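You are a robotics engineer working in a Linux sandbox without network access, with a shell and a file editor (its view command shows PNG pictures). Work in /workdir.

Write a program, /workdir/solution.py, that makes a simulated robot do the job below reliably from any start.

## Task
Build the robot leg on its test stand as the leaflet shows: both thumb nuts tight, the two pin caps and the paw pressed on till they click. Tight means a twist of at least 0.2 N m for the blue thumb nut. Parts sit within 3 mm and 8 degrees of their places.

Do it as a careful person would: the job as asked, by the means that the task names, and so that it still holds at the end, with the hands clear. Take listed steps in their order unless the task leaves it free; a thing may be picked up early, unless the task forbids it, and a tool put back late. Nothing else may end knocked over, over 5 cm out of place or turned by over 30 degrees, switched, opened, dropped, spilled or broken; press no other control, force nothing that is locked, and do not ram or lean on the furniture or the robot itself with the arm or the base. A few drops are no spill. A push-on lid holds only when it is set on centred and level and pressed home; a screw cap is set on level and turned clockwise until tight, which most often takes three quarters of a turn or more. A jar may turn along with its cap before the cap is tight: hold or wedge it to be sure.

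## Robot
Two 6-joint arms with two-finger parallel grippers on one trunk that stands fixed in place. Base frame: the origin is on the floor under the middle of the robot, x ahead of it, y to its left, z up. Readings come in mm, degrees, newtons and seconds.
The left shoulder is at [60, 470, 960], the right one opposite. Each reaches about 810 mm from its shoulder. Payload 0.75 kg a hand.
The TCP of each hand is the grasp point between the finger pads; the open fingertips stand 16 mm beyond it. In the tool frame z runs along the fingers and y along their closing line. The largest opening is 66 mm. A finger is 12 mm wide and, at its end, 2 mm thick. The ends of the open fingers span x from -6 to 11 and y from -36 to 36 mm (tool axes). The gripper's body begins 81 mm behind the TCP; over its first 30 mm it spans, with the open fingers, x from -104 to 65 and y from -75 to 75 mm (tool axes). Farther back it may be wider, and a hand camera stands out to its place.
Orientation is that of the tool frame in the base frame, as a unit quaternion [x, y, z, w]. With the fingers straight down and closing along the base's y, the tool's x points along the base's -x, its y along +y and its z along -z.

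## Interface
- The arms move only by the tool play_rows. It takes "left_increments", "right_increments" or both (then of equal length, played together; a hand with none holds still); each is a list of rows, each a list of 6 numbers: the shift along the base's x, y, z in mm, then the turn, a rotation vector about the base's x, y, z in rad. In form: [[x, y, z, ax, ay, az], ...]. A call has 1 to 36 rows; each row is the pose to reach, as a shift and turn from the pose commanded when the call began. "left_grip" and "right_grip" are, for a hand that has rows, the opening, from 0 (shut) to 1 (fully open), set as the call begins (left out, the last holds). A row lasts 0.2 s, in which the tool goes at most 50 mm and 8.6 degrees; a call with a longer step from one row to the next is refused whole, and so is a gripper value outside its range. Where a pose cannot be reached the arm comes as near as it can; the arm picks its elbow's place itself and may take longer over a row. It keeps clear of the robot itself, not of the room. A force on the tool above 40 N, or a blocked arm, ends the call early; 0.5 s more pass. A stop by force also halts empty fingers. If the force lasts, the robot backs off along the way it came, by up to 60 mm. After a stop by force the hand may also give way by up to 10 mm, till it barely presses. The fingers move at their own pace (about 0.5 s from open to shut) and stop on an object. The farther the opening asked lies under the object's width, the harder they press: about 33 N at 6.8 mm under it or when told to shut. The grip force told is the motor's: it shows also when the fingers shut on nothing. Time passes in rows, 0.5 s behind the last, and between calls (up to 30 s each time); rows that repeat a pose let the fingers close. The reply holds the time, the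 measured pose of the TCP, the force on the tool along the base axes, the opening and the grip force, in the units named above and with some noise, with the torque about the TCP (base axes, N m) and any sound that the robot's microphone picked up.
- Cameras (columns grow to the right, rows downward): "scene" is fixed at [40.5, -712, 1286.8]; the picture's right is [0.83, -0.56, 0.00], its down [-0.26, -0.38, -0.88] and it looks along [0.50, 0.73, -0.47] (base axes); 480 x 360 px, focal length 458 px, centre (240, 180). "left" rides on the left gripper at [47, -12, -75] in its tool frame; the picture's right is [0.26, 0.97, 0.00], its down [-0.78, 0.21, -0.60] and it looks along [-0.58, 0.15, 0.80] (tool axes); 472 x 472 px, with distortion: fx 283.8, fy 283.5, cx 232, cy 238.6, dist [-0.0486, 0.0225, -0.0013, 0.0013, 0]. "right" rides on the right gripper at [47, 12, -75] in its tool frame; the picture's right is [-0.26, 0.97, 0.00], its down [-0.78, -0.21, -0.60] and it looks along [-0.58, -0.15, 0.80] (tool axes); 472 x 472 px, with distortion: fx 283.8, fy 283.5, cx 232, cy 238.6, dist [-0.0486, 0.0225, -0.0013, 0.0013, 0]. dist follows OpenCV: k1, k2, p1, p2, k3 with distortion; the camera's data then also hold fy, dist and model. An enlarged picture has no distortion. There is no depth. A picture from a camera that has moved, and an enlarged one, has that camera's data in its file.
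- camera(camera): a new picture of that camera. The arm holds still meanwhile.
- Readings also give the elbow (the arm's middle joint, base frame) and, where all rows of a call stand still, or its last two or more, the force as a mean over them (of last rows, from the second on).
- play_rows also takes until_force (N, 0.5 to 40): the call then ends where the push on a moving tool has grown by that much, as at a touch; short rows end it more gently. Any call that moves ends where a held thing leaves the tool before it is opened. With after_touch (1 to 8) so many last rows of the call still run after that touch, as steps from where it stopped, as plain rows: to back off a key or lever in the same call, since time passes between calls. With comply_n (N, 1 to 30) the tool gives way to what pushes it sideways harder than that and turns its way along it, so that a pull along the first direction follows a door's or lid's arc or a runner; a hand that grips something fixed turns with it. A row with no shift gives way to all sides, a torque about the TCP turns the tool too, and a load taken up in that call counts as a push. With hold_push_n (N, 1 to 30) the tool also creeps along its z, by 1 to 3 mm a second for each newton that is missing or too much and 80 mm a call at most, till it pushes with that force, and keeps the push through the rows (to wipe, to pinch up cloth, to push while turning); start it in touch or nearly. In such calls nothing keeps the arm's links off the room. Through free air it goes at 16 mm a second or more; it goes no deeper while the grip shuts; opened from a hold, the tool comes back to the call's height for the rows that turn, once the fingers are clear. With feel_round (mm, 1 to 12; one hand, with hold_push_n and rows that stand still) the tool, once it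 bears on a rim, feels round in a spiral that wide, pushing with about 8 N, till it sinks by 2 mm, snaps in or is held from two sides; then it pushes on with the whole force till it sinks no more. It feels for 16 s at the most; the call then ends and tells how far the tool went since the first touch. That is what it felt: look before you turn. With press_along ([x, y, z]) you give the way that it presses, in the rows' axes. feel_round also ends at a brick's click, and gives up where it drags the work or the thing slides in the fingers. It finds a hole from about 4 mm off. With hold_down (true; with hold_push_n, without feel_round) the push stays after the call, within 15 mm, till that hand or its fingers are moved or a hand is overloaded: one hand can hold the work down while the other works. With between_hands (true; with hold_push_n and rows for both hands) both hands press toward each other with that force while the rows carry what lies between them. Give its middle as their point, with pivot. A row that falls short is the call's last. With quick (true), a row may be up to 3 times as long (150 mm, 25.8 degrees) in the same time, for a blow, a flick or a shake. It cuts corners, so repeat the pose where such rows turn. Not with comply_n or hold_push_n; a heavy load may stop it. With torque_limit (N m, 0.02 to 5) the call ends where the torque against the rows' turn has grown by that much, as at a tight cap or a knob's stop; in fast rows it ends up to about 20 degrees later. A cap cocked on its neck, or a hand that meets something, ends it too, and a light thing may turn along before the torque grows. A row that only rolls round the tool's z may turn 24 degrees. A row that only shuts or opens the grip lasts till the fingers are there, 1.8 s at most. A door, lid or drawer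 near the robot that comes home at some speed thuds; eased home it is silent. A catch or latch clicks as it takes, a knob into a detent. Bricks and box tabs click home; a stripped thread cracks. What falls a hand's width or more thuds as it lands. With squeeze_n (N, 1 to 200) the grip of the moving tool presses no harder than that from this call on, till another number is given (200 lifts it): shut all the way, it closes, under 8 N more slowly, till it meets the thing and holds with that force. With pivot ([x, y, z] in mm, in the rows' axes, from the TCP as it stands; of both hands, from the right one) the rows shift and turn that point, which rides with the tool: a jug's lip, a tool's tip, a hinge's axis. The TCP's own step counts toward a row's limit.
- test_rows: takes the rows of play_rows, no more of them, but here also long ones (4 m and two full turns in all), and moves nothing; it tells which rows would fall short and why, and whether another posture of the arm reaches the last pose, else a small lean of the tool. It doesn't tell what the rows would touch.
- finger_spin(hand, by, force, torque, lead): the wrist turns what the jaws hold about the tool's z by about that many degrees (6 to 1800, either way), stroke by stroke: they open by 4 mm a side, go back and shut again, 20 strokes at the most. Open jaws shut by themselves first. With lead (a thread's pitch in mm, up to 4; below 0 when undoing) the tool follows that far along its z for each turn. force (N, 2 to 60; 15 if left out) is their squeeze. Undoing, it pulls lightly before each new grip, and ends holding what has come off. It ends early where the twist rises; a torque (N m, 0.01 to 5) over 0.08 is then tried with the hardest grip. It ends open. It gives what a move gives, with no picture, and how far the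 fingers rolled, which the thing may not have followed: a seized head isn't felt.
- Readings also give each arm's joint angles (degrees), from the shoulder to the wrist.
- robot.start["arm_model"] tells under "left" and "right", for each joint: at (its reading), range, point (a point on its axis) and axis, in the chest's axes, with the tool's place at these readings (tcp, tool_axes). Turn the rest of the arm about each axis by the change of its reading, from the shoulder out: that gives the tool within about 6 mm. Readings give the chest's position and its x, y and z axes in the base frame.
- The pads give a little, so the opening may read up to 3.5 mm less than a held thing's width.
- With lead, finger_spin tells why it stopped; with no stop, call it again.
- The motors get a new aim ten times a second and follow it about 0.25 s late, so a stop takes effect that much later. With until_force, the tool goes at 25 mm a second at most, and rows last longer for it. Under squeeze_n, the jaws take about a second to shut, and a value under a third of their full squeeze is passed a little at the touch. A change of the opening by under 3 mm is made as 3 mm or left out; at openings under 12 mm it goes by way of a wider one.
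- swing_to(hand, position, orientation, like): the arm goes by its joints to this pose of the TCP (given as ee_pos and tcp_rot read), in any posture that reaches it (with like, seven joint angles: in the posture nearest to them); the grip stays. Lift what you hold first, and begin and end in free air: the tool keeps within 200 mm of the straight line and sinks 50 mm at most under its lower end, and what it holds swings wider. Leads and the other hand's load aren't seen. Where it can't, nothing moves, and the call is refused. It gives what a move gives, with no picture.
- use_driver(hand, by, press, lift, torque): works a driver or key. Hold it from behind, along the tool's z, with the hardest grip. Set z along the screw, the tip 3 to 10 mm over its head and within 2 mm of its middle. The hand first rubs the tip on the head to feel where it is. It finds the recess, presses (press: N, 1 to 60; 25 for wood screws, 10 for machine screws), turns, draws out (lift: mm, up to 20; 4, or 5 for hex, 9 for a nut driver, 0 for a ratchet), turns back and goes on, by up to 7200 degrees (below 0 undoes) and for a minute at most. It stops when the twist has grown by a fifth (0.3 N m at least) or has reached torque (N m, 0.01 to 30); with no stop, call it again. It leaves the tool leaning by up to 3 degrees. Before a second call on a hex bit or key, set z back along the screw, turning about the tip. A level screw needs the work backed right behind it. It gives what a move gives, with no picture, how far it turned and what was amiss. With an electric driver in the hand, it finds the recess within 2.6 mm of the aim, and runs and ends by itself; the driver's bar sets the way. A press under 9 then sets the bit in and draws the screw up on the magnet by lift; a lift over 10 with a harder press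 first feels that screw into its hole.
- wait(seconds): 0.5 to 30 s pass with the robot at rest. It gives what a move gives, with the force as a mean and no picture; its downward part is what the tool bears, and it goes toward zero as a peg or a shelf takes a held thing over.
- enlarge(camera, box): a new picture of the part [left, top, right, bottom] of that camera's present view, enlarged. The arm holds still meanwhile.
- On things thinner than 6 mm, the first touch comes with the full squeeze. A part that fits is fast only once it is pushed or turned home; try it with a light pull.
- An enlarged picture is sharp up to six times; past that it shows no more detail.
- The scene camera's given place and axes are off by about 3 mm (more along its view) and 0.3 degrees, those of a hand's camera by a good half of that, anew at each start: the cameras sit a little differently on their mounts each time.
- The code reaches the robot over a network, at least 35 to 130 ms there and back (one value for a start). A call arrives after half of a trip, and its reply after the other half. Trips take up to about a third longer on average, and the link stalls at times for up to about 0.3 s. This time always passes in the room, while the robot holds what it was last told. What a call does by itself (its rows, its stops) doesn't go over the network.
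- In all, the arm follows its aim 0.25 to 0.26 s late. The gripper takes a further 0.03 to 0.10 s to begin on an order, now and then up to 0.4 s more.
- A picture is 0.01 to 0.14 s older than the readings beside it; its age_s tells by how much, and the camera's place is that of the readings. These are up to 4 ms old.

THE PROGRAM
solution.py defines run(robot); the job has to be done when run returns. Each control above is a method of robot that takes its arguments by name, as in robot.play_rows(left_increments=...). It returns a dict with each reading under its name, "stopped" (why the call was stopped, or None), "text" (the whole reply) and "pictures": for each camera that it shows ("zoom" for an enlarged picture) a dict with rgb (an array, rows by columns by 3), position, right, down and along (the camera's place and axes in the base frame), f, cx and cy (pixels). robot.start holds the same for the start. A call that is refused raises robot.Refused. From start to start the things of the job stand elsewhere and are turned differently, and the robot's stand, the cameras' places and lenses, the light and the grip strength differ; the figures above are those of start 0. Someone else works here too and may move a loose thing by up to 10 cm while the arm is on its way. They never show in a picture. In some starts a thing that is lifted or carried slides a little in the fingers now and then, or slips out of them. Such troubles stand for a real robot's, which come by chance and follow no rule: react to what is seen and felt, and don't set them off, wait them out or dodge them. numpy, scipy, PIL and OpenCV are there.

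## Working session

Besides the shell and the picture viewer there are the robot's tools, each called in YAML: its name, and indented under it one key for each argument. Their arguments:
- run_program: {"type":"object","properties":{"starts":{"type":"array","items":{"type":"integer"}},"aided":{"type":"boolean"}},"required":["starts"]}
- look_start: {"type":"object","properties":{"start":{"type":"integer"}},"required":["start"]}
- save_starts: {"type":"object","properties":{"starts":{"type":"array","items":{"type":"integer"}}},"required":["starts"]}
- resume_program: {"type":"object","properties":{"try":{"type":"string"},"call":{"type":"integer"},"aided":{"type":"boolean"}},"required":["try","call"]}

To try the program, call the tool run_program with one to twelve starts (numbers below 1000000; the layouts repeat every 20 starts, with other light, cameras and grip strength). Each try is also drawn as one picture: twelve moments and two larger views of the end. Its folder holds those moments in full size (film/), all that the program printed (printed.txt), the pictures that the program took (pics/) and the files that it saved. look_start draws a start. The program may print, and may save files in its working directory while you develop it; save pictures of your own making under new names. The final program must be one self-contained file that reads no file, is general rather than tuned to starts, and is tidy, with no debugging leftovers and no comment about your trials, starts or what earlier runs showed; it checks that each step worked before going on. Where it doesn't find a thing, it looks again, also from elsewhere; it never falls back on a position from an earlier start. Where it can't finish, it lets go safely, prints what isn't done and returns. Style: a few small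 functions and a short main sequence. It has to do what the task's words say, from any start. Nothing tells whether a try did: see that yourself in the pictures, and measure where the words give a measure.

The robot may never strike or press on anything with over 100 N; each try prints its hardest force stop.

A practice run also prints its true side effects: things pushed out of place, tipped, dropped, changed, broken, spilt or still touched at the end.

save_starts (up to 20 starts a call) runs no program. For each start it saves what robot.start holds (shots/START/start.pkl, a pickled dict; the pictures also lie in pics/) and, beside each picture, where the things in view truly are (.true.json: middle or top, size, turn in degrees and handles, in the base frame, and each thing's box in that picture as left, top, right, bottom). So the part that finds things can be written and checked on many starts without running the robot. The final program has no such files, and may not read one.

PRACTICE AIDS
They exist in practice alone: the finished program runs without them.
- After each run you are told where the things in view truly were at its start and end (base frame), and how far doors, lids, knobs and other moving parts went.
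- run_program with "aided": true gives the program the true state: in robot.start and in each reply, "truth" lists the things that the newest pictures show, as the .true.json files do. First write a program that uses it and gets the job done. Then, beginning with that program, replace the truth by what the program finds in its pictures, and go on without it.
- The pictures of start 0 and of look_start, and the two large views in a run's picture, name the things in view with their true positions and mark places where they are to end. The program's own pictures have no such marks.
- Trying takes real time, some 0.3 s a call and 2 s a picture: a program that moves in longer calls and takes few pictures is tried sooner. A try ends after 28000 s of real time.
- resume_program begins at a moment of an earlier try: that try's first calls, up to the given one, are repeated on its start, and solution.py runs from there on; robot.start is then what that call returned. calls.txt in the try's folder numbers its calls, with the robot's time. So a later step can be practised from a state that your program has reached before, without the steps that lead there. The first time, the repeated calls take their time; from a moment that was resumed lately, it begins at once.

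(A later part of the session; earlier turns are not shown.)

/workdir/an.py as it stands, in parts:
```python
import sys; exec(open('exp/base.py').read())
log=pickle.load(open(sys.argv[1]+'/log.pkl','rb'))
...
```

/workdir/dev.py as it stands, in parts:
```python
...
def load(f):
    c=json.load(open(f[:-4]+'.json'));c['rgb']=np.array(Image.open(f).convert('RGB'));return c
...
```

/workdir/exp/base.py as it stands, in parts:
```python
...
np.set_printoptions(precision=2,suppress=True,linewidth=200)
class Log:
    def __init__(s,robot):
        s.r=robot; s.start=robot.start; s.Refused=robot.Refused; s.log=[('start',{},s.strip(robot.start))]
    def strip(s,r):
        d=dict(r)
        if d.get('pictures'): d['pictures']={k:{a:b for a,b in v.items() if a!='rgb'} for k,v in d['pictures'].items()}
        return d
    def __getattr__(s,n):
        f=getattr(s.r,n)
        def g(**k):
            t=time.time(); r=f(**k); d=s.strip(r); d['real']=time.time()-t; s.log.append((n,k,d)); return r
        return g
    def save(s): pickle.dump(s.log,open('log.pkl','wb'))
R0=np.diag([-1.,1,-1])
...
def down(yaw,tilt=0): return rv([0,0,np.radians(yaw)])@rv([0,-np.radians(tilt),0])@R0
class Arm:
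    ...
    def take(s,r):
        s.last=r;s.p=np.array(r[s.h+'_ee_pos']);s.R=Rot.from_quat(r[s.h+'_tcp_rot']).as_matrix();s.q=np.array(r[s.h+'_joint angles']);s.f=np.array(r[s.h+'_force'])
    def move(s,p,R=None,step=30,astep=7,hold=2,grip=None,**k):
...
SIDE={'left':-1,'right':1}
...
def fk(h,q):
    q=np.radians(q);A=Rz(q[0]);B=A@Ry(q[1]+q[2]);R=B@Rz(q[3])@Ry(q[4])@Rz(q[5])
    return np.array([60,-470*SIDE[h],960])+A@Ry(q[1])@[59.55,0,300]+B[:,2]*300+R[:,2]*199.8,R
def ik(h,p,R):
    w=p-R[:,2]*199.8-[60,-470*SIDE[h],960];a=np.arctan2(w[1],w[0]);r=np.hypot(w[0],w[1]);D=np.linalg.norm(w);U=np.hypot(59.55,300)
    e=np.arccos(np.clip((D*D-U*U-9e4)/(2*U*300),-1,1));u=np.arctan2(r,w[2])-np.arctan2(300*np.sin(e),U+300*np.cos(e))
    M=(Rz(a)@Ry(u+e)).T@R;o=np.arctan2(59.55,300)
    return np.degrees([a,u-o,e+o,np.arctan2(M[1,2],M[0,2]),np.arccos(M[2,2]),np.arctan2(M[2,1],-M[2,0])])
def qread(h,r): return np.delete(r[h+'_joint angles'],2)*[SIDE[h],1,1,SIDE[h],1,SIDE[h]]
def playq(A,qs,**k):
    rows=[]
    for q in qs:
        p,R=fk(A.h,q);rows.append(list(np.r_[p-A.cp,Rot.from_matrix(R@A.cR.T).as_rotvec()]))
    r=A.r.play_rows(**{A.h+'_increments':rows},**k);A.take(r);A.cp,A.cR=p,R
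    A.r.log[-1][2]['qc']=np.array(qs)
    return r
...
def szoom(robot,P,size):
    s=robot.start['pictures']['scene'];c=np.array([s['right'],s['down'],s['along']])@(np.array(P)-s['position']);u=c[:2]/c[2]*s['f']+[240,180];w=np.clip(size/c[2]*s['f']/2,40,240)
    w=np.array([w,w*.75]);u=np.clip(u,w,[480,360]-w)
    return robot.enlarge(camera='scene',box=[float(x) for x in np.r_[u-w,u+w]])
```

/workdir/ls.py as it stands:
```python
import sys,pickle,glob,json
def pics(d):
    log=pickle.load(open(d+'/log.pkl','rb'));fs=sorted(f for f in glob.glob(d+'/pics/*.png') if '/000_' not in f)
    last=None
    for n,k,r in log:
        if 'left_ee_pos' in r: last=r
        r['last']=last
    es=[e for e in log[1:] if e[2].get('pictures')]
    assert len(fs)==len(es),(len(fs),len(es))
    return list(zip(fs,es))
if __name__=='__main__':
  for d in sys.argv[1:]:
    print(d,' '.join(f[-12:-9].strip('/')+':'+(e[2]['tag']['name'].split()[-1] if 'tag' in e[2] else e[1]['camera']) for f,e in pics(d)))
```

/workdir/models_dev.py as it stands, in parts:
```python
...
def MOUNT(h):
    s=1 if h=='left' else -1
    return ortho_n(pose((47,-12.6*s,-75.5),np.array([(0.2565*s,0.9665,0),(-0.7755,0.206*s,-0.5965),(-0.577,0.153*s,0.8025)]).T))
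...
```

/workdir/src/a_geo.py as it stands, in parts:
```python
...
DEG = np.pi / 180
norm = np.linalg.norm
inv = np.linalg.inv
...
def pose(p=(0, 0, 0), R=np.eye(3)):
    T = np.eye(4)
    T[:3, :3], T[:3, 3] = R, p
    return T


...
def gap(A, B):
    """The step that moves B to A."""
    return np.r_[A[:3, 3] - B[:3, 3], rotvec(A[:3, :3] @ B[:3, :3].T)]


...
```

```bash
cd /workdir; cat > armfit.py <<'E'
from dev import *
from models_dev import *
from scipy.optimize import least_squares
exec(open('exp/base.py').read().split('class Log')[0]);exec('SIDE'+open('exp/base.py').read().split('\nSIDE')[1]);R0=np.diag([-1.,1,-1])
import sys
p,cams,insts,obs,reads=pickle.load(open(sys.argv[1],'rb'))
def jac(h,q):
    T=pose(*fk(h,q));return np.array([gap(pose(*fk(h,q+1e-3*e)),T)/1e-3 for e in np.eye(6)]).T
def feats(h,q,dq,names):
    J=jac(h,q);T=pose(*fk(h,q));cols=[]
    for n in names:
        if n=='q': cols+=list(J.T)
        if n=='mount':
            M=T@MOUNT(h);d=T[:3,3]-M[:3,3]
            cols+=[np.r_[e,0,0,0] for e in T[:3,:3].T]+[np.r_[np.cross(e,d),e]*DEG for e in T[:3,:3].T]
        if n=='base':
            d=T[:3,3]-[60,-470*SIDE[h],960];cols+=[np.r_[e,0,0,0] for e in np.eye(3)]+[np.r_[np.cross(e,d),e]*DEG for e in np.eye(3)[:2]]
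        if n=='world': cols+=list(np.eye(6)*[1,1,1,DEG,DEG,DEG])
        if n=='grav': cols+=[J[:,j]*J[2,j]/5 for j in(1,2,3,4)]
        if n=='scale': cols+=[J[:,j]*(q[j]-[0,30,80,0,70,0][j])/60 for j in range(6)]
        if n=='back': cols+=[J[:,j]*np.sign(dq[j]) for j in range(6)]
    return np.array(cols).T
for run in sorted({k[0] for k in reads}):
  for h in sys.argv[2:]:
    ks=[k for k in reads if k[0]==run and k[1]==h and k in cams and reads[k][2]>.28]
    if len(ks)<8: continue
    print(run,h,len(ks))
    allk=[k for k in reads if k[0]==run and k[1]==h]
    for names in (['world'],['q'],['q','mount'],['world','mount'],['q','mount','grav'],['q','mount','base'],['q','mount','back'],['q','mount','scale'],['q','mount','grav','back'],['q','mount','grav','back','base','scale']):
        A=[];b=[]
        for k in ks:
            r,Tr,sc,f=reads[k];q=qread(h,r);Tt=cams[k][0]@inv(MOUNT(h));T=pose(r[h+'_ee_pos'],Rot.from_quat(r[h+'_tcp_rot']).as_matrix())
            dq=q-qread(h,reads[allk[allk.index(k)-1]][0])
            W=np.array([1,1,1,200,200,200]);A.append(feats(h,q,dq,names)*W[:,None]);b.append(gap(Tt,T)*W)
        A=np.vstack(A);b=np.concatenate(b);w=np.ones(len(b))
        for it in range(5):
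            x=np.linalg.solve((A.T*w)@A+.02*np.eye(A.shape[1]),(A.T*w)@b);res=(b-A@x).reshape(-1,6);w=np.repeat(1/(1+(norm(res,axis=1)/3)**2),6)
        print(' ',names,np.median(abs(res/W*[1,1,1,1/DEG,1/DEG,1/DEG]),0)*1.48,'\n      ',x if len(names)>1 else '')
E
python3 armfit.py b1.pkl left
```

```text
runs/008_start11 left 23
  ['world'] [1.56 1.37 2.65 0.22 0.91 0.61] 
       
  ['q'] [1.61 1.   0.71 0.25 0.18 0.06] 
       
  ['q', 'mount'] [1.43 0.85 0.77 0.21 0.16 0.07] 
       [-0.99  0.65 -0.83  2.85  0.98  0.07  0.48  0.39 -0.66  0.05 -0.14 -0.36]
  ['world', 'mount'] [1.18 1.12 2.73 0.25 0.9  0.57] 
       [ 1.46  0.12  2.19  2.81 -0.46 -2.16  0.7  -0.22  2.17  0.23 -0.29 -0.79]
  ['q', 'mount', 'grav'] [1.24 0.72 0.6  0.21 0.15 0.07] 
       [-0.98  1.1  -0.91  2.85  0.92  0.06  0.46  0.39 -1.24  0.05 -0.13 -0.36  0.23 -0.08  0.21  0.25]
  ['q', 'mount', 'base'] [0.15 0.21 0.21 0.14 0.07 0.06] 
       [-0.82 -0.51  0.    2.79  0.89  0.22  0.85  0.46 -0.23  0.08 -0.18 -0.34  2.95 -3.06 -0.48  0.35  0.42]
  ['q', 'mount', 'back'] [1.41 0.61 0.71 0.18 0.15 0.07] 
       [-1.01  0.68 -0.86  2.87  0.99  0.08  0.56  0.41 -0.78  0.06 -0.14 -0.39 -0.05 -0.02  0.07 -0.04  0.04 -0.01]
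  ['q', 'mount', 'scale'] [0.53 0.6  0.43 0.14 0.21 0.16] 
       [-1.23  0.82 -0.99  2.88  1.    0.02  0.75  0.26 -1.31  0.08 -0.15 -0.36 -0.51  0.13  0.39 -0.07  0.23 -0.05]
  ['q', 'mount', 'grav', 'back'] [1.3  0.74 0.46 0.16 0.17 0.06] 
       [-1.    0.99 -0.79  2.85  0.91  0.07  0.59  0.4  -1.42  0.06 -0.12 -0.39  0.15  0.04  0.61  0.26 -0.06 -0.01  0.05 -0.09  0.03  0.  ]
  ['q', 'mount', 'grav', 'back', 'base', 'scale'] [0.14 0.15 0.18 0.11 0.08 0.05] 
       [-0.85 -0.01 -0.36  2.78  0.82  0.23  0.88  0.46  0.12  0.09 -0.18 -0.34  0.19 -0.26 -0.08  0.02 -0.    0.01  0.01 -0.03 -0.    0.02  2.24 -2.92  0.69  0.36  0.4  -0.12  0.08  0.02  0.03  0.09 -0.01]
runs/008_start3 left 15
  ['world'] [3.49 3.48 2.86 1.65 0.64 1.3 ] 
       
  ['q'] [4.76 2.72 2.93 0.35 0.42 0.39] 
       
  ['q', 'mount'] [2.66 2.85 2.35 0.23 0.29 0.24] 
       [-0.96 -1.58  2.32  1.03 -4.08 -1.94 -3.03  1.38  2.66  0.13  0.1  -2.4 ]
  ['world', 'mount'] [2.58 2.84 2.81 0.71 0.59 1.2 ] 
       [-0.76 -5.04 -2.9  -0.64 -3.55 -1.03 -3.69 -1.77 -1.25  0.06  0.54 -3.53]
  ['q', 'mount', 'grav'] [1.84 2.17 1.05 0.18 0.29 0.1 ] 
       [-1.02 -3.34  2.51  1.17 -3.71 -1.92 -2.98  1.34  5.4   0.16  0.15 -2.36 -0.92  0.31 -1.68  0.75]
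  ['q', 'mount', 'base'] [0.3  0.6  0.36 0.12 0.06 0.05] 
       [ -0.3    0.58  -0.86   1.1   -3.43  -2.34  -3.73  -0.36   1.85  -0.02   0.22  -1.22 -15.88   0.35   0.09  -0.08   0.03]
  ['q', 'mount', 'back'] [2.3  1.59 2.15 0.11 0.2  0.2 ] 
       [-0.96 -1.7   2.32  1.05 -3.99 -2.14 -2.88  0.82  2.99  0.19  0.08 -2.18 -0.02 -0.12 -0.36 -0.2  -0.2   0.09]
  ['q', 'mount', 'scale'] [0.94 1.41 0.94 0.24 0.37 0.34] 
       [-0.56 -2.21  2.91  1.14 -4.04 -2.26 -3.01  0.22  5.54  0.14  0.12 -1.77  1.03  0.18 -0.93 -1.   -0.89  0.15]
  ['q', 'mount', 'grav', 'back'] [1.73 2.33 0.96 0.16 0.3  0.13] 
       [-1.   -3.65  3.28  1.15 -3.72 -1.92 -2.89  1.24  5.67  0.12  0.15 -2.31 -1.16  1.2  -1.6   0.64  0.03 -0.26 -0.36  0.01 -0.11  0.09]
  ['q', 'mount', 'grav', 'back', 'base', 'scale'] [0.33 0.18 0.33 0.07 0.09 0.06] 
       [ -0.42   0.02  -0.27   1.15  -3.37  -2.26  -3.54  -0.19   2.22  -0.01   0.19  -1.32  -0.26   0.63   0.29  -0.24   0.    -0.03  -0.02   0.05  -0.01   0.03 -15.71   0.52   0.09  -0.08   0.15  -0.24
  -0.19  -0.15  -0.56  -0.02  -0.04]
runs/008_start7 left 24
  ['world'] [2.44 3.14 2.04 0.94 1.59 0.51] 
       
  ['q'] [3.07 2.26 1.83 0.28 0.23 0.18] 
       
  ['q', 'mount'] [1.05 2.01 1.5  0.24 0.28 0.21] 
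       [-0.29  0.85 -1.47  2.31  2.7  -0.58 -0.26  1.5   0.34  0.04  0.19 -1.75]
  ['world', 'mount'] [1.7  1.44 2.47 0.26 1.33 0.58] 
       [ 2.74  4.86  5.15  3.04  0.19 -1.57 -0.43  0.43  4.09  0.04  0.05 -3.05]
  ['q', 'mount', 'grav'] [1.23 1.63 0.63 0.28 0.29 0.12] 
       [-0.3   1.73 -2.48  2.32  2.59 -0.61 -0.45  1.51 -0.42  0.04  0.18 -1.76  0.53 -1.08  0.38  0.28]
  ['q', 'mount', 'base'] [0.23 0.22 0.3  0.06 0.07 0.07] 
       [-0.78 -0.32 -0.05  2.23  2.26 -0.8  -0.03  1.5  -1.21  0.06  0.13 -2.02  7.29 -0.67 -0.36  0.31  0.23]
  ['q', 'mount', 'back'] [1.36 1.55 1.28 0.27 0.28 0.19] 
       [-0.32  0.88 -1.56  2.33  2.76 -0.54 -0.2   1.64  0.5   0.03  0.21 -1.84 -0.01  0.03  0.16  0.01  0.03 -0.05]
  ['q', 'mount', 'scale'] [1.   1.42 0.7  0.27 0.22 0.22] 
       [-0.71  1.06 -1.47  2.34  2.42 -0.61 -0.37  1.63 -1.98  0.05  0.18 -1.87 -0.58 -0.45  0.12  0.28  0.17 -0.05]
  ['q', 'mount', 'grav', 'back'] [1.34 1.43 0.7  0.26 0.29 0.14] 
       [-0.32  1.63 -2.32  2.33  2.64 -0.57 -0.38  1.62 -0.25  0.03  0.2  -1.82  0.45 -0.87  0.55  0.1  -0.02  0.03  0.12 -0.04  0.05 -0.03]
  ['q', 'mount', 'grav', 'back', 'base', 'scale'] [0.19 0.19 0.21 0.04 0.04 0.07] 
       [-0.8  -0.31 -0.1   2.23  2.31 -0.79 -0.04  1.52 -0.82  0.06  0.13 -2.03 -0.05  0.07 -0.26 -0.18  0.02  0.02  0.04  0.01  0.03 -0.    7.03 -0.5  -0.01  0.31  0.22 -0.05 -0.    0.06  0.04  0.05 -0.01]
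```

```bash
cd /workdir
cat > kp.py <<'E'
from dev import *
from models_dev import *
exec(open('exp/base.py').read().split('class Log')[0]);exec('SIDE'+open('exp/base.py').read().split('\nSIDE')[1]);R0=np.diag([-1.,1,-1])
def jac(h,q):
    T=pose(*fk(h,q));return np.array([gap(pose(*fk(h,q+1e-3*e)),T)/1e-3 for e in np.eye(6)]).T
for d in sorted(glob.glob('runs/008*')):
    log=pickle.load(open(d+'/log.pkl','rb'))
    for h in('left','right'):
        E=[];Tq=[];Q=[];D=[];G=[]
        for n,k,r in log:
            if 'qc' in r and h+'_increments' in k and h+'_mean force' in r:
                q=qread(h,r);J=jac(h,q)/DEG;J[:3]/=1000
                tau=J.T@np.r_[r[h+'_mean force'],r[h+'_torque']];E.append(r['qc'][-1]-q);Tq.append(tau);Q.append(q);D.append(np.sign(r['qc'][-1]-r['qc'][0]));G.append(J[2])
        E,Tq,Q,D,G=map(np.array,(E,Tq,Q,D,G));print(d,h,len(E))
        for j in range(6):
            A=np.c_[np.ones(len(E)),D[:,j]];x=np.linalg.lstsq(A,E[:,j],rcond=None)[0];y=np.linalg.lstsq(A,Tq[:,j],rcond=None)[0]
            print('  j',j+1,'lag bias,band',x,'sd',np.std(E[:,j]-A@x).round(2),'tau',y,'sd',np.std(Tq[:,j]-A@y).round(2),'kp',(y[1]/x[1]/DEG).round(0))
r=log[30][2];print({k:v for k,v in r.items() if k not in('truth','last','qc')})
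print([e[2]['pictures'] for e in log if e[2].get('pictures')][40])
E
python3 kp.py
```

```text
runs/008_start11 left 26
  j 1 lag bias,band [0.07 0.32] sd 0.41 tau [-0.01 -0.16] sd 0.32 kp -28.0
  j 2 lag bias,band [-0.6   0.32] sd 0.95 tau [0.24 0.25] sd 0.44 kp 44.0
  j 3 lag bias,band [0.96 0.14] sd 1.22 tau [ 0.09 -1.84] sd 0.62 kp -757.0
  j 4 lag bias,band [0.09 0.27] sd 0.98 tau [0.02 0.06] sd 0.11 kp 13.0
  j 5 lag bias,band [-1.67  0.05] sd 1.45 tau [0.11 1.31] sd 0.6 kp 1501.0
  j 6 lag bias,band [0.05 0.35] sd 0.82 tau [-0.   -0.04] sd 0.05 kp -6.0
runs/008_start11 right 22
  j 1 lag bias,band [0.13 0.3 ] sd 0.37 tau [-0.08 -0.12] sd 0.3 kp -22.0
  j 2 lag bias,band [-0.23  0.56] sd 0.64 tau [0.36 0.34] sd 0.48 kp 34.0
  j 3 lag bias,band [-0.22  0.82] sd 1.1 tau [ 0.25 -1.99] sd 0.68 kp -140.0
  j 4 lag bias,band [-0.48  0.5 ] sd 0.9 tau [ 0.01 -0.03] sd 0.12 kp -4.0
  j 5 lag bias,band [-0.9   0.85] sd 1.21 tau [0.08 0.62] sd 1.34 kp 42.0
  j 6 lag bias,band [ 0.47 -0.11] sd 0.99 tau [ 0.01 -0.06] sd 0.04 kp 30.0
runs/008_start3 left 26
  j 1 lag bias,band [-0.13  0.14] sd 0.33 tau [ 0.07 -0.18] sd 0.34 kp -73.0
  j 2 lag bias,band [-0.22  0.52] sd 0.79 tau [0.32 0.18] sd 0.46 kp 20.0
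  j 3 lag bias,band [-0.21  0.73] sd 1.1 tau [ 0.44 -1.72] sd 0.78 kp -136.0
  j 4 lag bias,band [0.21 0.29] sd 0.97 tau [-0.   -0.02] sd 0.14 kp -4.0
  j 5 lag bias,band [-0.86  0.37] sd 1.22 tau [0.3  1.02] sd 0.74 kp 156.0
  j 6 lag bias,band [-0.39  0.1 ] sd 0.91 tau [ 0.   -0.06] sd 0.03 kp -34.0
runs/008_start3 right 22
  j 1 lag bias,band [0.07 0.17] sd 0.3 tau [-0.07 -0.37] sd 0.32 kp -125.0
  j 2 lag bias,band [-0.47  0.33] sd 0.82 tau [0.51 0.36] sd 0.32 kp 62.0
  j 3 lag bias,band [0.1  0.22] sd 1.58 tau [ 0.3  -1.98] sd 0.71 kp -522.0
  j 4 lag bias,band [-0.26 -0.02] sd 0.94 tau [ 0.03 -0.07] sd 0.13 kp 251.0
  j 5 lag bias,band [-1.09 -0.31] sd 1.64 tau [0.19 0.82] sd 1.31 kp -149.0
  j 6 lag bias,band [0.16 0.26] sd 0.86 tau [-0.01 -0.07] sd 0.04 kp -16.0
runs/008_start7 left 26
  j 1 lag bias,band [-0.15  0.18] sd 0.47 tau [-0.01 -0.12] sd 0.32 kp -40.0
  j 2 lag bias,band [-0.33  0.44] sd 1.09 tau [0.26 0.35] sd 0.37 kp 46.0
  j 3 lag bias,band [0.59 0.49] sd 1.26 tau [ 0.22 -1.87] sd 0.66 kp -221.0
  j 4 lag bias,band [0.06 0.4 ] sd 0.98 tau [0.01 0.07] sd 0.12 kp 9.0
  j 5 lag bias,band [-1.37  0.36] sd 1.38 tau [0.29 1.16] sd 0.71 kp 183.0
  j 6 lag bias,band [-0.07  0.18] sd 0.79 tau [-0.01 -0.04] sd 0.04 kp -12.0
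runs/008_start7 right 22
  j 1 lag bias,band [0.02 0.19] sd 0.47 tau [-0.11 -0.08] sd 0.28 kp -23.0
  j 2 lag bias,band [-0.38  0.46] sd 0.64 tau [0.35 0.37] sd 0.19 kp 46.0
  j 3 lag bias,band [-0.02  0.75] sd 0.83 tau [ 0.4  -2.02] sd 0.67 kp -155.0
  j 4 lag bias,band [-0.03  0.31] sd 1.03 tau [0.03 0.02] sd 0.14 kp 4.0
  j 5 lag bias,band [-0.81  0.63] sd 0.95 tau [-0.05  0.53] sd 1.22 kp 48.0
  j 6 lag bias,band [ 0.17 -0.11] sd 1.05 tau [-0.01 -0.05] sd 0.02 kp 24.0
{'stopped': None, 'text': '2.21 times; it has an f, cx and cy of its own', '2.21 times; it has an f, cx and cy of its own': '', 'pictures': {'zoom': {'position': array([354.1,  94. , 999.1]), 'right': array([-0.91,  0.41,  0.02]), 'down': array([0.33, 0.72, 0.61]), 'along': array([ 0.23,  0.56, -0.79]), 'f': 626.4, 'cx': 262.8, 'cy': 456.2, 'age_s': 0.055}}, 'real': 0.33307456970214844}
{'zoom': {'position': array([399.5, 168.1, 948.3]), 'right': array([ 0.99, -0.1 ,  0.06]), 'down': array([-0.1 , -0.49,  0.86]), 'along': array([-0.06, -0.86, -0.5 ]), 'f': 276.2, 'cx': 233.0, 'cy': 237.4, 'age_s': 0.046}}
```

```bash
cd /workdir; cat >> kp.py <<'E'
print('=====')
for d in sorted(glob.glob('runs/008*')):
    log=pickle.load(open(d+'/log.pkl','rb'))
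    for h in('left','right'):
        A=[];b=[];TT=[]
        for n,k,r in log:
            if 'qc' in r and h+'_increments' in k and h+'_mean force' in r:
                q=qread(h,r);J=jac(h,q);Ji=inv(J);R=fk(h,q)[1];dq=r['qc'][-1]-r['qc'][0]
                A.append(np.c_[Ji[:,:3],Ji[:,3:]@R*DEG,np.diag(np.clip(dq/2,-1,1)),np.diag(J[2]/5)[:,1:5],np.eye(6)[:,[1,2,4]]]);b.append(r['qc'][-1]-q)
        A=np.vstack(A);b=np.concatenate(b)
        for cols in (12,16,19):
            x=np.linalg.lstsq(A[:,:cols],b,rcond=None)[0];print(d,h,x,'sd',(b-A[:,:cols]@x).reshape(-1,6).std(0))
np.set_printoptions(precision=6)
r=[e[2] for e in log if 'qc' in e[2]][5];print({k:v for k,v in r.items() if k not in('truth','last','qc')})
print([e[2]['pictures'] for e in log if e[2].get('pictures')][40])
E
python3 kp.py | sed -n '/=====/,$p'
```

```text
=====
runs/008_start11 left [-2.37  1.93 -6.5  -1.11  0.73 -0.02  0.28  0.52  0.47  0.26  0.16  0.29] sd [0.13 0.4  0.24 0.21 0.21 0.19]
runs/008_start11 left [-1.25  1.46 -9.98 -1.14  0.78  0.02  0.31  0.69  0.44  0.13  0.08  0.3   0.7   0.48  0.59  0.42] sd [0.13 0.24 0.22 0.13 0.17 0.16]
runs/008_start11 left [-1.43  1.42 -9.38 -1.13  0.78  0.02  0.3   0.7   0.44  0.14  0.08  0.3   0.88  0.29  0.66  0.47  0.35 -0.17 -0.09] sd [0.13 0.24 0.22 0.14 0.17 0.15]
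runs/008_start11 right [-0.85 -0.48 -4.36  0.92  0.7  -0.04  0.25  0.45  0.48  0.33  0.21  0.26] sd [0.15 0.4  0.32 0.22 0.25 0.39]
runs/008_start11 right [ 0.46  0.74 -8.92  0.91  0.76 -0.1   0.3   0.65  0.36  0.15  0.07  0.29  0.82  0.23  1.08  0.68] sd [0.18 0.31 0.3  0.13 0.23 0.26]
runs/008_start11 right [ 0.47  0.73 -9.    0.91  0.76 -0.09  0.3   0.63  0.36  0.15  0.07  0.29  0.72 -0.21  1.07  0.68 -0.18 -0.44  0.01] sd [0.18 0.31 0.3  0.13 0.23 0.26]
runs/008_start3 left [-0.36  0.49 -4.16 -0.91  0.7  -0.22  0.23  0.53  0.51  0.3   0.15  0.32] sd [0.14 0.32 0.24 0.22 0.21 0.29]
runs/008_start3 left [ 0.56 -0.13 -7.54 -0.89  0.77 -0.15  0.25  0.64  0.51  0.11  0.11  0.37  0.67  0.47  0.96 -0.21] sd [0.14 0.25 0.22 0.15 0.18 0.2 ]
runs/008_start3 left [ 0.66 -0.12 -7.86 -0.89  0.78 -0.15  0.25  0.63  0.51  0.1   0.11  0.37  0.48  0.68  0.95 -0.26 -0.34  0.19  0.04] sd [0.14 0.25 0.22 0.15 0.18 0.2 ]
runs/008_start3 right [-0.85 -0.98 -4.42  1.25  0.42 -0.03  0.31  0.71  0.44  0.19  0.16  0.36] sd [0.16 0.34 0.31 0.17 0.25 0.14]
runs/008_start3 right [-0.39 -0.39 -8.35  1.25  0.48 -0.05  0.33  0.73  0.5   0.11  0.08  0.4   0.57  0.6   0.33  0.12] sd [0.16 0.31 0.28 0.14 0.2  0.2 ]
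runs/008_start3 right [-0.38 -0.53 -6.24  1.23  0.48 -0.02  0.32  0.66  0.47  0.11  0.1   0.4   0.43  1.1   0.57 -0.02 -0.1   0.69 -0.37] sd [0.16 0.31 0.27 0.13 0.21 0.14]
runs/008_start7 left [-1.26  1.23 -6.77 -0.79  0.89 -0.06  0.25  0.44  0.62  0.26  0.24  0.27] sd [0.18 0.53 0.33 0.29 0.28 0.24]
runs/008_start7 left [-0.88  0.74 -9.19 -0.79  0.99 -0.07  0.29  0.61  0.56  0.1   0.13  0.23  0.71  0.5   1.02  0.53] sd [0.15 0.35 0.35 0.15 0.24 0.16]
runs/008_start7 left [-1.13  0.62 -9.26 -0.79  0.99 -0.04  0.28  0.62  0.56  0.1   0.14  0.22  0.88 -0.2   1.02  0.5   0.28 -0.71  0.05] sd [0.15 0.35 0.34 0.15 0.24 0.17]
runs/008_start7 right [-1.41 -1.14 -4.26  0.86  0.89 -0.    0.26  0.62  0.42  0.22  0.18  0.24] sd [0.13 0.4  0.24 0.15 0.17 0.24]
runs/008_start7 right [-0.42 -0.78 -7.71  0.87  0.95  0.07  0.29  0.6   0.51  0.09  0.    0.24  0.68  0.54  0.83  0.58] sd [0.12 0.24 0.2  0.1  0.13 0.17]
runs/008_start7 right [-0.71 -0.97 -7.66  0.87  0.95  0.07  0.28  0.64  0.54  0.09  0.02  0.24  0.88  0.18  0.83  0.52  0.38 -0.44  0.04] sd [0.12 0.24 0.19 0.1  0.13 0.17]
{'stopped': None, 'text': "time_s: 38.7\nleft_ee_pos: [369.6, 166.7, 932.4]\nleft_tcp_rot: [0.942, 0.317, 0.098, 0.044]\nleft_force: [4.5, -4.1, -0.2]\nleft_mean force: [4.41, -4.27, -0.63]\nleft_torque: [-0.07, 0.01, 0.09]\nleft_opening: 66.1\nleft_grip_force: 0.1\nleft_joint angles: [48.2, 12.5, 0.0, 99.6, -9.7, 59.2, -90.2]\nleft_elbow: [142.1, 378.0, 1239.9]\nright_ee_pos: [483.4, -326.1, 1246.4]\nright_tcp_rot: [-0.005, 0.909, 0.004, 0.418]\nright_force: [0.6, 0.6, 1.0]\nright_mean force: [0.86, 0.54, 0.51]\nright_torque: [0.02, 0.04, -0.03]\nright_opening: 66.1\nright_grip_force: 0.1\nright_joint angles: [27.5, -5.9, 0.0, 74.0, -21.7, 67.3, 26.9]\nright_elbow: [85.0, -456.9, 1264.9]\nleft joints allow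 a turn about the tool's z of: [80.0, -260.0]\nchest position: [-0.0, -0.1, 960.2]\nchest axes: [[1.0, 0.0, 0.0], [0.0, 1.0, 0.0], [0.0, 0.0, 1.0]]", 'time_s': 38.7, 'left_ee_pos': [369.6, 166.7, 932.4], 'left_tcp_rot': [0.942, 0.317, 0.098, 0.044], 'left_force': [4.5, -4.1, -0.2], 'left_mean force': [4.41, -4.27, -0.63], 'left_torque': [-0.07, 0.01, 0.09], 'left_opening': 66.1, 'left_grip_force': 0.1, 'left_joint angles': [48.2, 12.5, 0.0, 99.6, -9.7, 59.2, -90.2], 'left_elbow': [142.1, 378.0, 1239.9], 'right_ee_pos': [483.4, -326.1, 1246.4], 'right_tcp_rot': [-0.005, 0.909, 0.004, 0.418], 'right_force': [0.6, 0.6, 1.0], 'right_mean force': [0.86, 0.54, 0.51], 'right_torque': [0.02, 0.04, -0.03], 'right_opening': 66.1, 'right_grip_force': 0.1, 'right_joint angles': [27.5, -5.9, 0.0, 74.0, -21.7, 67.3, 26.9], 'right_elbow': [85.0, -456.9, 1264.9], "left joints allow a turn about the tool's z of": [80.0, -260.0], 'chest position': [-0.0, -0.1, 960.2], 'chest axes': [[1.0, 0.0, 0.0], [0.0, 1.0, 0.0], [0.0, 0.0, 1.0]], 'pictures': {}, 'real': 0.3316507339477539}
{'zoom': {'position': array([399.5, 168.1, 948.3]), 'right': array([ 0.9938, -0.0962,  0.0556]), 'down': array([-0.0962, -0.4934,  0.8644]), 'along': array([-0.0557, -0.8645, -0.4997]), 'f': 276.2, 'cx': 233.0, 'cy': 237.4, 'age_s': 0.046}}
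```

```bash
cd /workdir; cat exp/e3.py; cat runs/004_start0/printed.txt | cut -c1-200 | head -90
```

```text
def run(robot):
    robot=Log(robot)
    try:
        L=Arm(robot,'left');R=Arm(robot,'right');T=robot.start['truth']
        R.move([250,-400,1000],down(0));L.move([330,420,1000],down(0))
        for t in T:
            if t['size'][0]<60: szoom(robot,t['centre'],60)
            else:
                a=np.radians(t['yaw']);d=np.array([np.cos(a),np.sin(a),0])
                for k in (-1,0,1): szoom(robot,np.array(t['centre'])+d*k*t['size'][0]/3,120)
        def view(A,P,yaw,tilt,up,back=15):
            Rt=down(yaw,tilt);A.move(np.array(P)-Rt[:,2]*up-Rt[:,0]*back,Rt,hold=3)
        for t in T:
            n=t['name'].split()[-1];c=np.array(t['centre'])
            if t['size'][0]>60:
                a=np.radians(t['yaw'] if n!='shin' else -91);d=np.array([np.cos(a),np.sin(a),0])
                for k in (-1,1):
                    P=c+d*k*t['size'][0]/3.2
                    for yaw in (-20,70):
                        view(L,P,yaw,10 if yaw<0 else 0,85 if n=='stand' else 55,10);robot.camera(camera='left');zoom(L,P,75)
        L.move([330,420,1000],down(0))
        for t in T:
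            n=t['name'].split()[-1];c=np.array(t['centre'])
            if t['size'][0]<60 and np.hypot(c[0]-60,c[1]+470)<590:
                for yaw in (-20,100):
                    view(R,c,yaw,0,60 if n!='servo' else 70,10);robot.camera(camera='right');zoom(R,c,t['size'][0]*1.2+25)
    finally: robot.save()
[-40.86  30.29  77.     0.    72.7  -40.86] [-41.1  29.3  77.7  -0.3  72.5 -41.2] [426.62 148.86 904.98] [426.5 148.6 905.5]
Traceback (most recent call last):
  File "solution.py", line 71, in run
    playq(A,[q+amp*.7*(1-i/n)*(-1)**(i//(1+k//5)) for i in range(n)]+[q])
    ~~~~~^^^^^^^^^^^^^^^^^^^^^^^^^^^^^^^^^^^^^^^^^^^^^^^^^^^^^^^^^^^^^^^^
  File "solution.py", line 52, in playq
    r=A.r.play_rows(**{A.h+'_increments':rows},**k);A.take(r);A.cp,A.cR=p,R
  File "solution.py", line 14, in g
    t=time.time(); r=f(**k); d=s.strip(r); d['real']=time.time()-t; s.log.append((n,k,d)); return r
                     ~^^^^^
Refused: row 2 steps farther than a row can; nothing moved
```

```bash
cd /workdir; cat > exp/e6.py <<'E'
def run(robot):
    robot=Log(robot)
    try:
        L=Arm(robot,'left');R=Arm(robot,'right')
        R.move([300,-400,1100],down(0))
        A=L;q=ik('left',np.array([430,100,900.]),down(-45,15));q0=ik('left',A.cp,A.cR)
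        playq(A,[q0+(q-q0)*min(1,(i+1)/20) for i in range(24)])
        def show(t,qc): print(t,A.last['time_s'],'cmd',qc-q,'got',ik('left',A.p,A.R)-q,'f',A.f)
        show('arr',q)
        for k in range(3):
            A.take(robot.wait(seconds=3));show('wait',q)
        for s in [.3,.6,.9,1.2,1.5,1.6,1.7,1.8,1.9,2,2,2,1.7,1.4,1.1,.8,.5,.4,.3,.2,.1,0,0,0,.3,.6,.9,1.2,1.2,1.2,.6,.6,.6]:
            playq(A,[q+s]*2);show('step',q+s)
        for k in range(3):
            A.take(robot.wait(seconds=5));show('wait',q+.6)
        L.move([330,420,1050],down(0))
        for yaw,tilt in((0,0),(60,0),(120,0),(180,0),(90,60)):
            R.move([380,-100,950],down(yaw,tilt));szoom(robot,[380-tilt,-100-tilt,1060],420)
    finally: robot.save()
E
cat exp/base.py exp/e6.py > solution.py
```

```text
(no output)
```

run_program:
  starts: [7]

```text
start 7: the program ran to its end; ended at 88 s after 52 calls; force stops 0; side effects: none; picture: runs/009_start7/film.png
truly, at the start (base frame, mm): leg test stand middle [391.0, 108.0, 782.0], turned -86.0 degrees; dark thigh frame middle [303.0, 396.0, 776.0], turned -90.0 degrees; purple knee servo middle [384.0, -127.0, 773.0], turned -29.0 degrees; orange crank middle [314.0, -86.0, 761.0], turned 137.0 degrees; small knee bearing middle [268.0, 11.0, 743.0], turned -171.0 degrees; small knee bearing middle [368.0, -196.0, 754.0], turned -126.0 degrees; pale shin middle [493.0, 393.0, 765.0], turned -50.0 degrees; orange link rod middle [361.0, 395.0, 762.0], turned -90.0 degrees; aluminium spacer middle [279.0, -256.0, 761.0], turned -25.0 degrees; aluminium spacer middle [261.0, -25.0, 750.0], turned -109.0 degrees; white thigh cover middle [417.0, 396.0, 762.0], turned -90.0 degrees; white pin cap middle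 [443.0, -128.0, 756.0], turned 104.0 degrees; white pin cap middle [348.0, -309.0, 756.0], turned -106.0 degrees; blue thumb nut middle [501.0, -107.0, 758.0], turned -102.0 degrees; blue thumb nut middle [477.0, -303.0, 758.0], turned -90.0 degrees; black rubber paw middle [275.0, -301.0, 760.0], turned 73.0 degrees
truly, at the end (base frame, mm): leg test stand middle [391.0, 108.0, 782.0], turned -86.0 degrees; dark thigh frame middle [303.0, 396.0, 776.0], turned -90.0 degrees; purple knee servo middle [384.0, -127.0, 773.0], turned -29.0 degrees; orange crank middle [314.0, -86.0, 761.0], turned 137.0 degrees; small knee bearing middle [268.0, 11.0, 743.0], turned -171.0 degrees; small knee bearing middle [368.0, -196.0, 754.0], turned -126.0 degrees; pale shin middle [493.0, 393.0, 765.0], turned -50.0 degrees; orange link rod middle [361.0, 395.0, 762.0], turned -90.0 degrees; aluminium spacer middle [279.0, -256.0, 761.0], turned -25.0 degrees; aluminium spacer middle [261.0, -25.0, 750.0], turned -109.0 degrees; white thigh cover middle [417.0, 396.0, 762.0], turned -90.0 degrees; white pin cap middle [443.0, -128.0, 756.0], turned 104.0 degrees; white pin cap middle [348.0, -309.0, 756.0], turned -106.0 degrees; blue thumb nut middle [501.0, -107.0, 758.0], turned -102.0 degrees; blue thumb nut middle [477.0, -303.0, 758.0], turned -90.0 degrees; black rubber paw middle [275.0, -301.0, 760.0], turned 73.0 degrees
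 3.32] f [-0.7  0.5  2.2]
step 30.4 cmd [2. 2. 2. 2. 2. 2.] got [2.23 1.37 2.54 0.45 1.49 3.34] f [-0.1  0.4  1.3]
step 31.4 cmd [1.7 1.7 1.7 1.7 1.7 1.7] got [2.2  1.5  2.38 0.57 2.03 2.85] f [-5.1  4.6  0.7]
step 32.4 cmd [1.4 1.4 1.4 1.4 1.4 1.4] got [2.18 1.45 2.23 0.01 1.56 2.89] f [-3.3  4.  -0.9]
step 33.3 cmd [1.1 1.1 1.1 1.1 1.1 1.1] got [1.66 1.54 1.78 0.06 1.4  2.24] f [-1.6  1.9 -1.6]
step 34.3 cmd [0.8 0.8 0.8 0.8 0.8 0.8] got [ 1.51  1.49  1.72 -0.35  0.88  2.19] f [ 1.3 -0.1 -1.7]
step 35.3 cmd [0.5 0.5 0.5 0.5 0.5 0.5] got [ 1.29  1.33  1.62 -0.79  0.62  2.08] f [ 0.6  0.7 -2.7]
step 36.3 cmd [0.4 0.4 0.4 0.4 0.4 0.4] got [ 1.1   1.12  1.67 -0.64  0.3   1.6 ] f [ 1.6 -0.3 -2.5]
step 37.3 cmd [0.3 0.3 0.3 0.3 0.3 0.3] got [ 1.    1.09  1.35 -0.78  0.35  1.57] f [-1.   1.4 -3. ]
step 38.2 cmd [0.2 0.2 0.2 0.2 0.2 0.2] got [ 0.95  1.    1.36 -0.81 -0.08  1.43] f [ 0.9 -1.1 -2.7]
step 39.2 cmd [0.1 0.1 0.1 0.1 0.1 0.1] got [ 0.87  1.02  1.09 -0.95  0.23  1.31] f [-0.2  1.2 -2.9]
step 40.2 cmd [0. 0. 0. 0. 0. 0.] got [ 0.65  0.82  1.09 -0.88 -0.2   0.95] f [ 0.2 -0.2 -2.3]
step 41.4 cmd [0. 0. 0. 0. 0. 0.] got [ 0.64  0.83  0.99 -0.88 -0.11  0.94] f [ 1.  -0.5 -3.5]
step 42.4 cmd [0. 0. 0. 0. 0. 0.] got [ 0.59  0.75  1.02 -0.81 -0.16  0.85] f [ 1.3  0.1 -1.4]
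step 43.4 cmd [0.3 0.3 0.3 0.3 0.3 0.3] got [ 0.68  0.74  1.04 -1.    0.41  1.35] f [-0.1 -0.8 -0.3]
step 44.3 cmd [0.6 0.6 0.6 0.6 0.6 0.6] got [ 0.67  0.74  1.14 -0.95  0.09  1.63] f [ 3.2 -3.4  0.7]
step 45.3 cmd [0.9 0.9 0.9 0.9 0.9 0.9] got [ 0.98  0.75  1.31 -0.25  0.79  1.65] f [-0.2  0.4  1.4]
step 46.3 cmd [1.2 1.2 1.2 1.2 1.2 1.2] got [ 1.34  0.74  1.76 -0.21  1.02  2.1 ] f [-1.7  1.3  1.6]
step 47.3 cmd [1.2 1.2 1.2 1.2 1.2 1.2] got [ 1.37  0.79  1.7  -0.27  1.13  2.16] f [-1.4  0.7  0.8]
step 48.3 cmd [1.2 1.2 1.2 1.2 1.2 1.2] got [ 1.38  0.78  1.73 -0.27  1.11  2.17] f [-1.7  0.9  0.7]
step 49.2 cmd [0.6 0.6 0.6 0.6 0.6 0.6] got [ 1.37  0.77  1.68 -0.6   0.58  2.36] f [-2.7  2.3 -2. ]
step 50.2 cmd [0.6 0.6 0.6 0.6 0.6 0.6] got [ 1.36  0.78  1.59 -0.59  0.65  2.35] f [-2.9  3.2 -1.4]
step 51.2 cmd [0.6 0.6 0.6 0.6 0.6 0.6] got [ 1.34  0.74  1.63 -0.54  0.54  2.3 ] f [-1.7  2.  -1.9]
wait 56.8 cmd [0.6 0.6 0.6 0.6 0.6 0.6] got [ 1.28  0.72  1.59 -0.56  0.36  2.26] f [ 0.3  1.8 -0.1]
wait 62.3 cmd [0.6 0.6 0.6 0.6 0.6 0.6] got [ 1.26  0.77  1.33 -0.55  0.56  2.22] f [ 0.4  0.6 -0.1]
wait 67.9 cmd [0.6 0.6 0.6 0.6 0.6 0.6] got [ 1.15  0.8   1.2  -0.47  0.56  2.08] f [0.2 1.1 0.5]
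```

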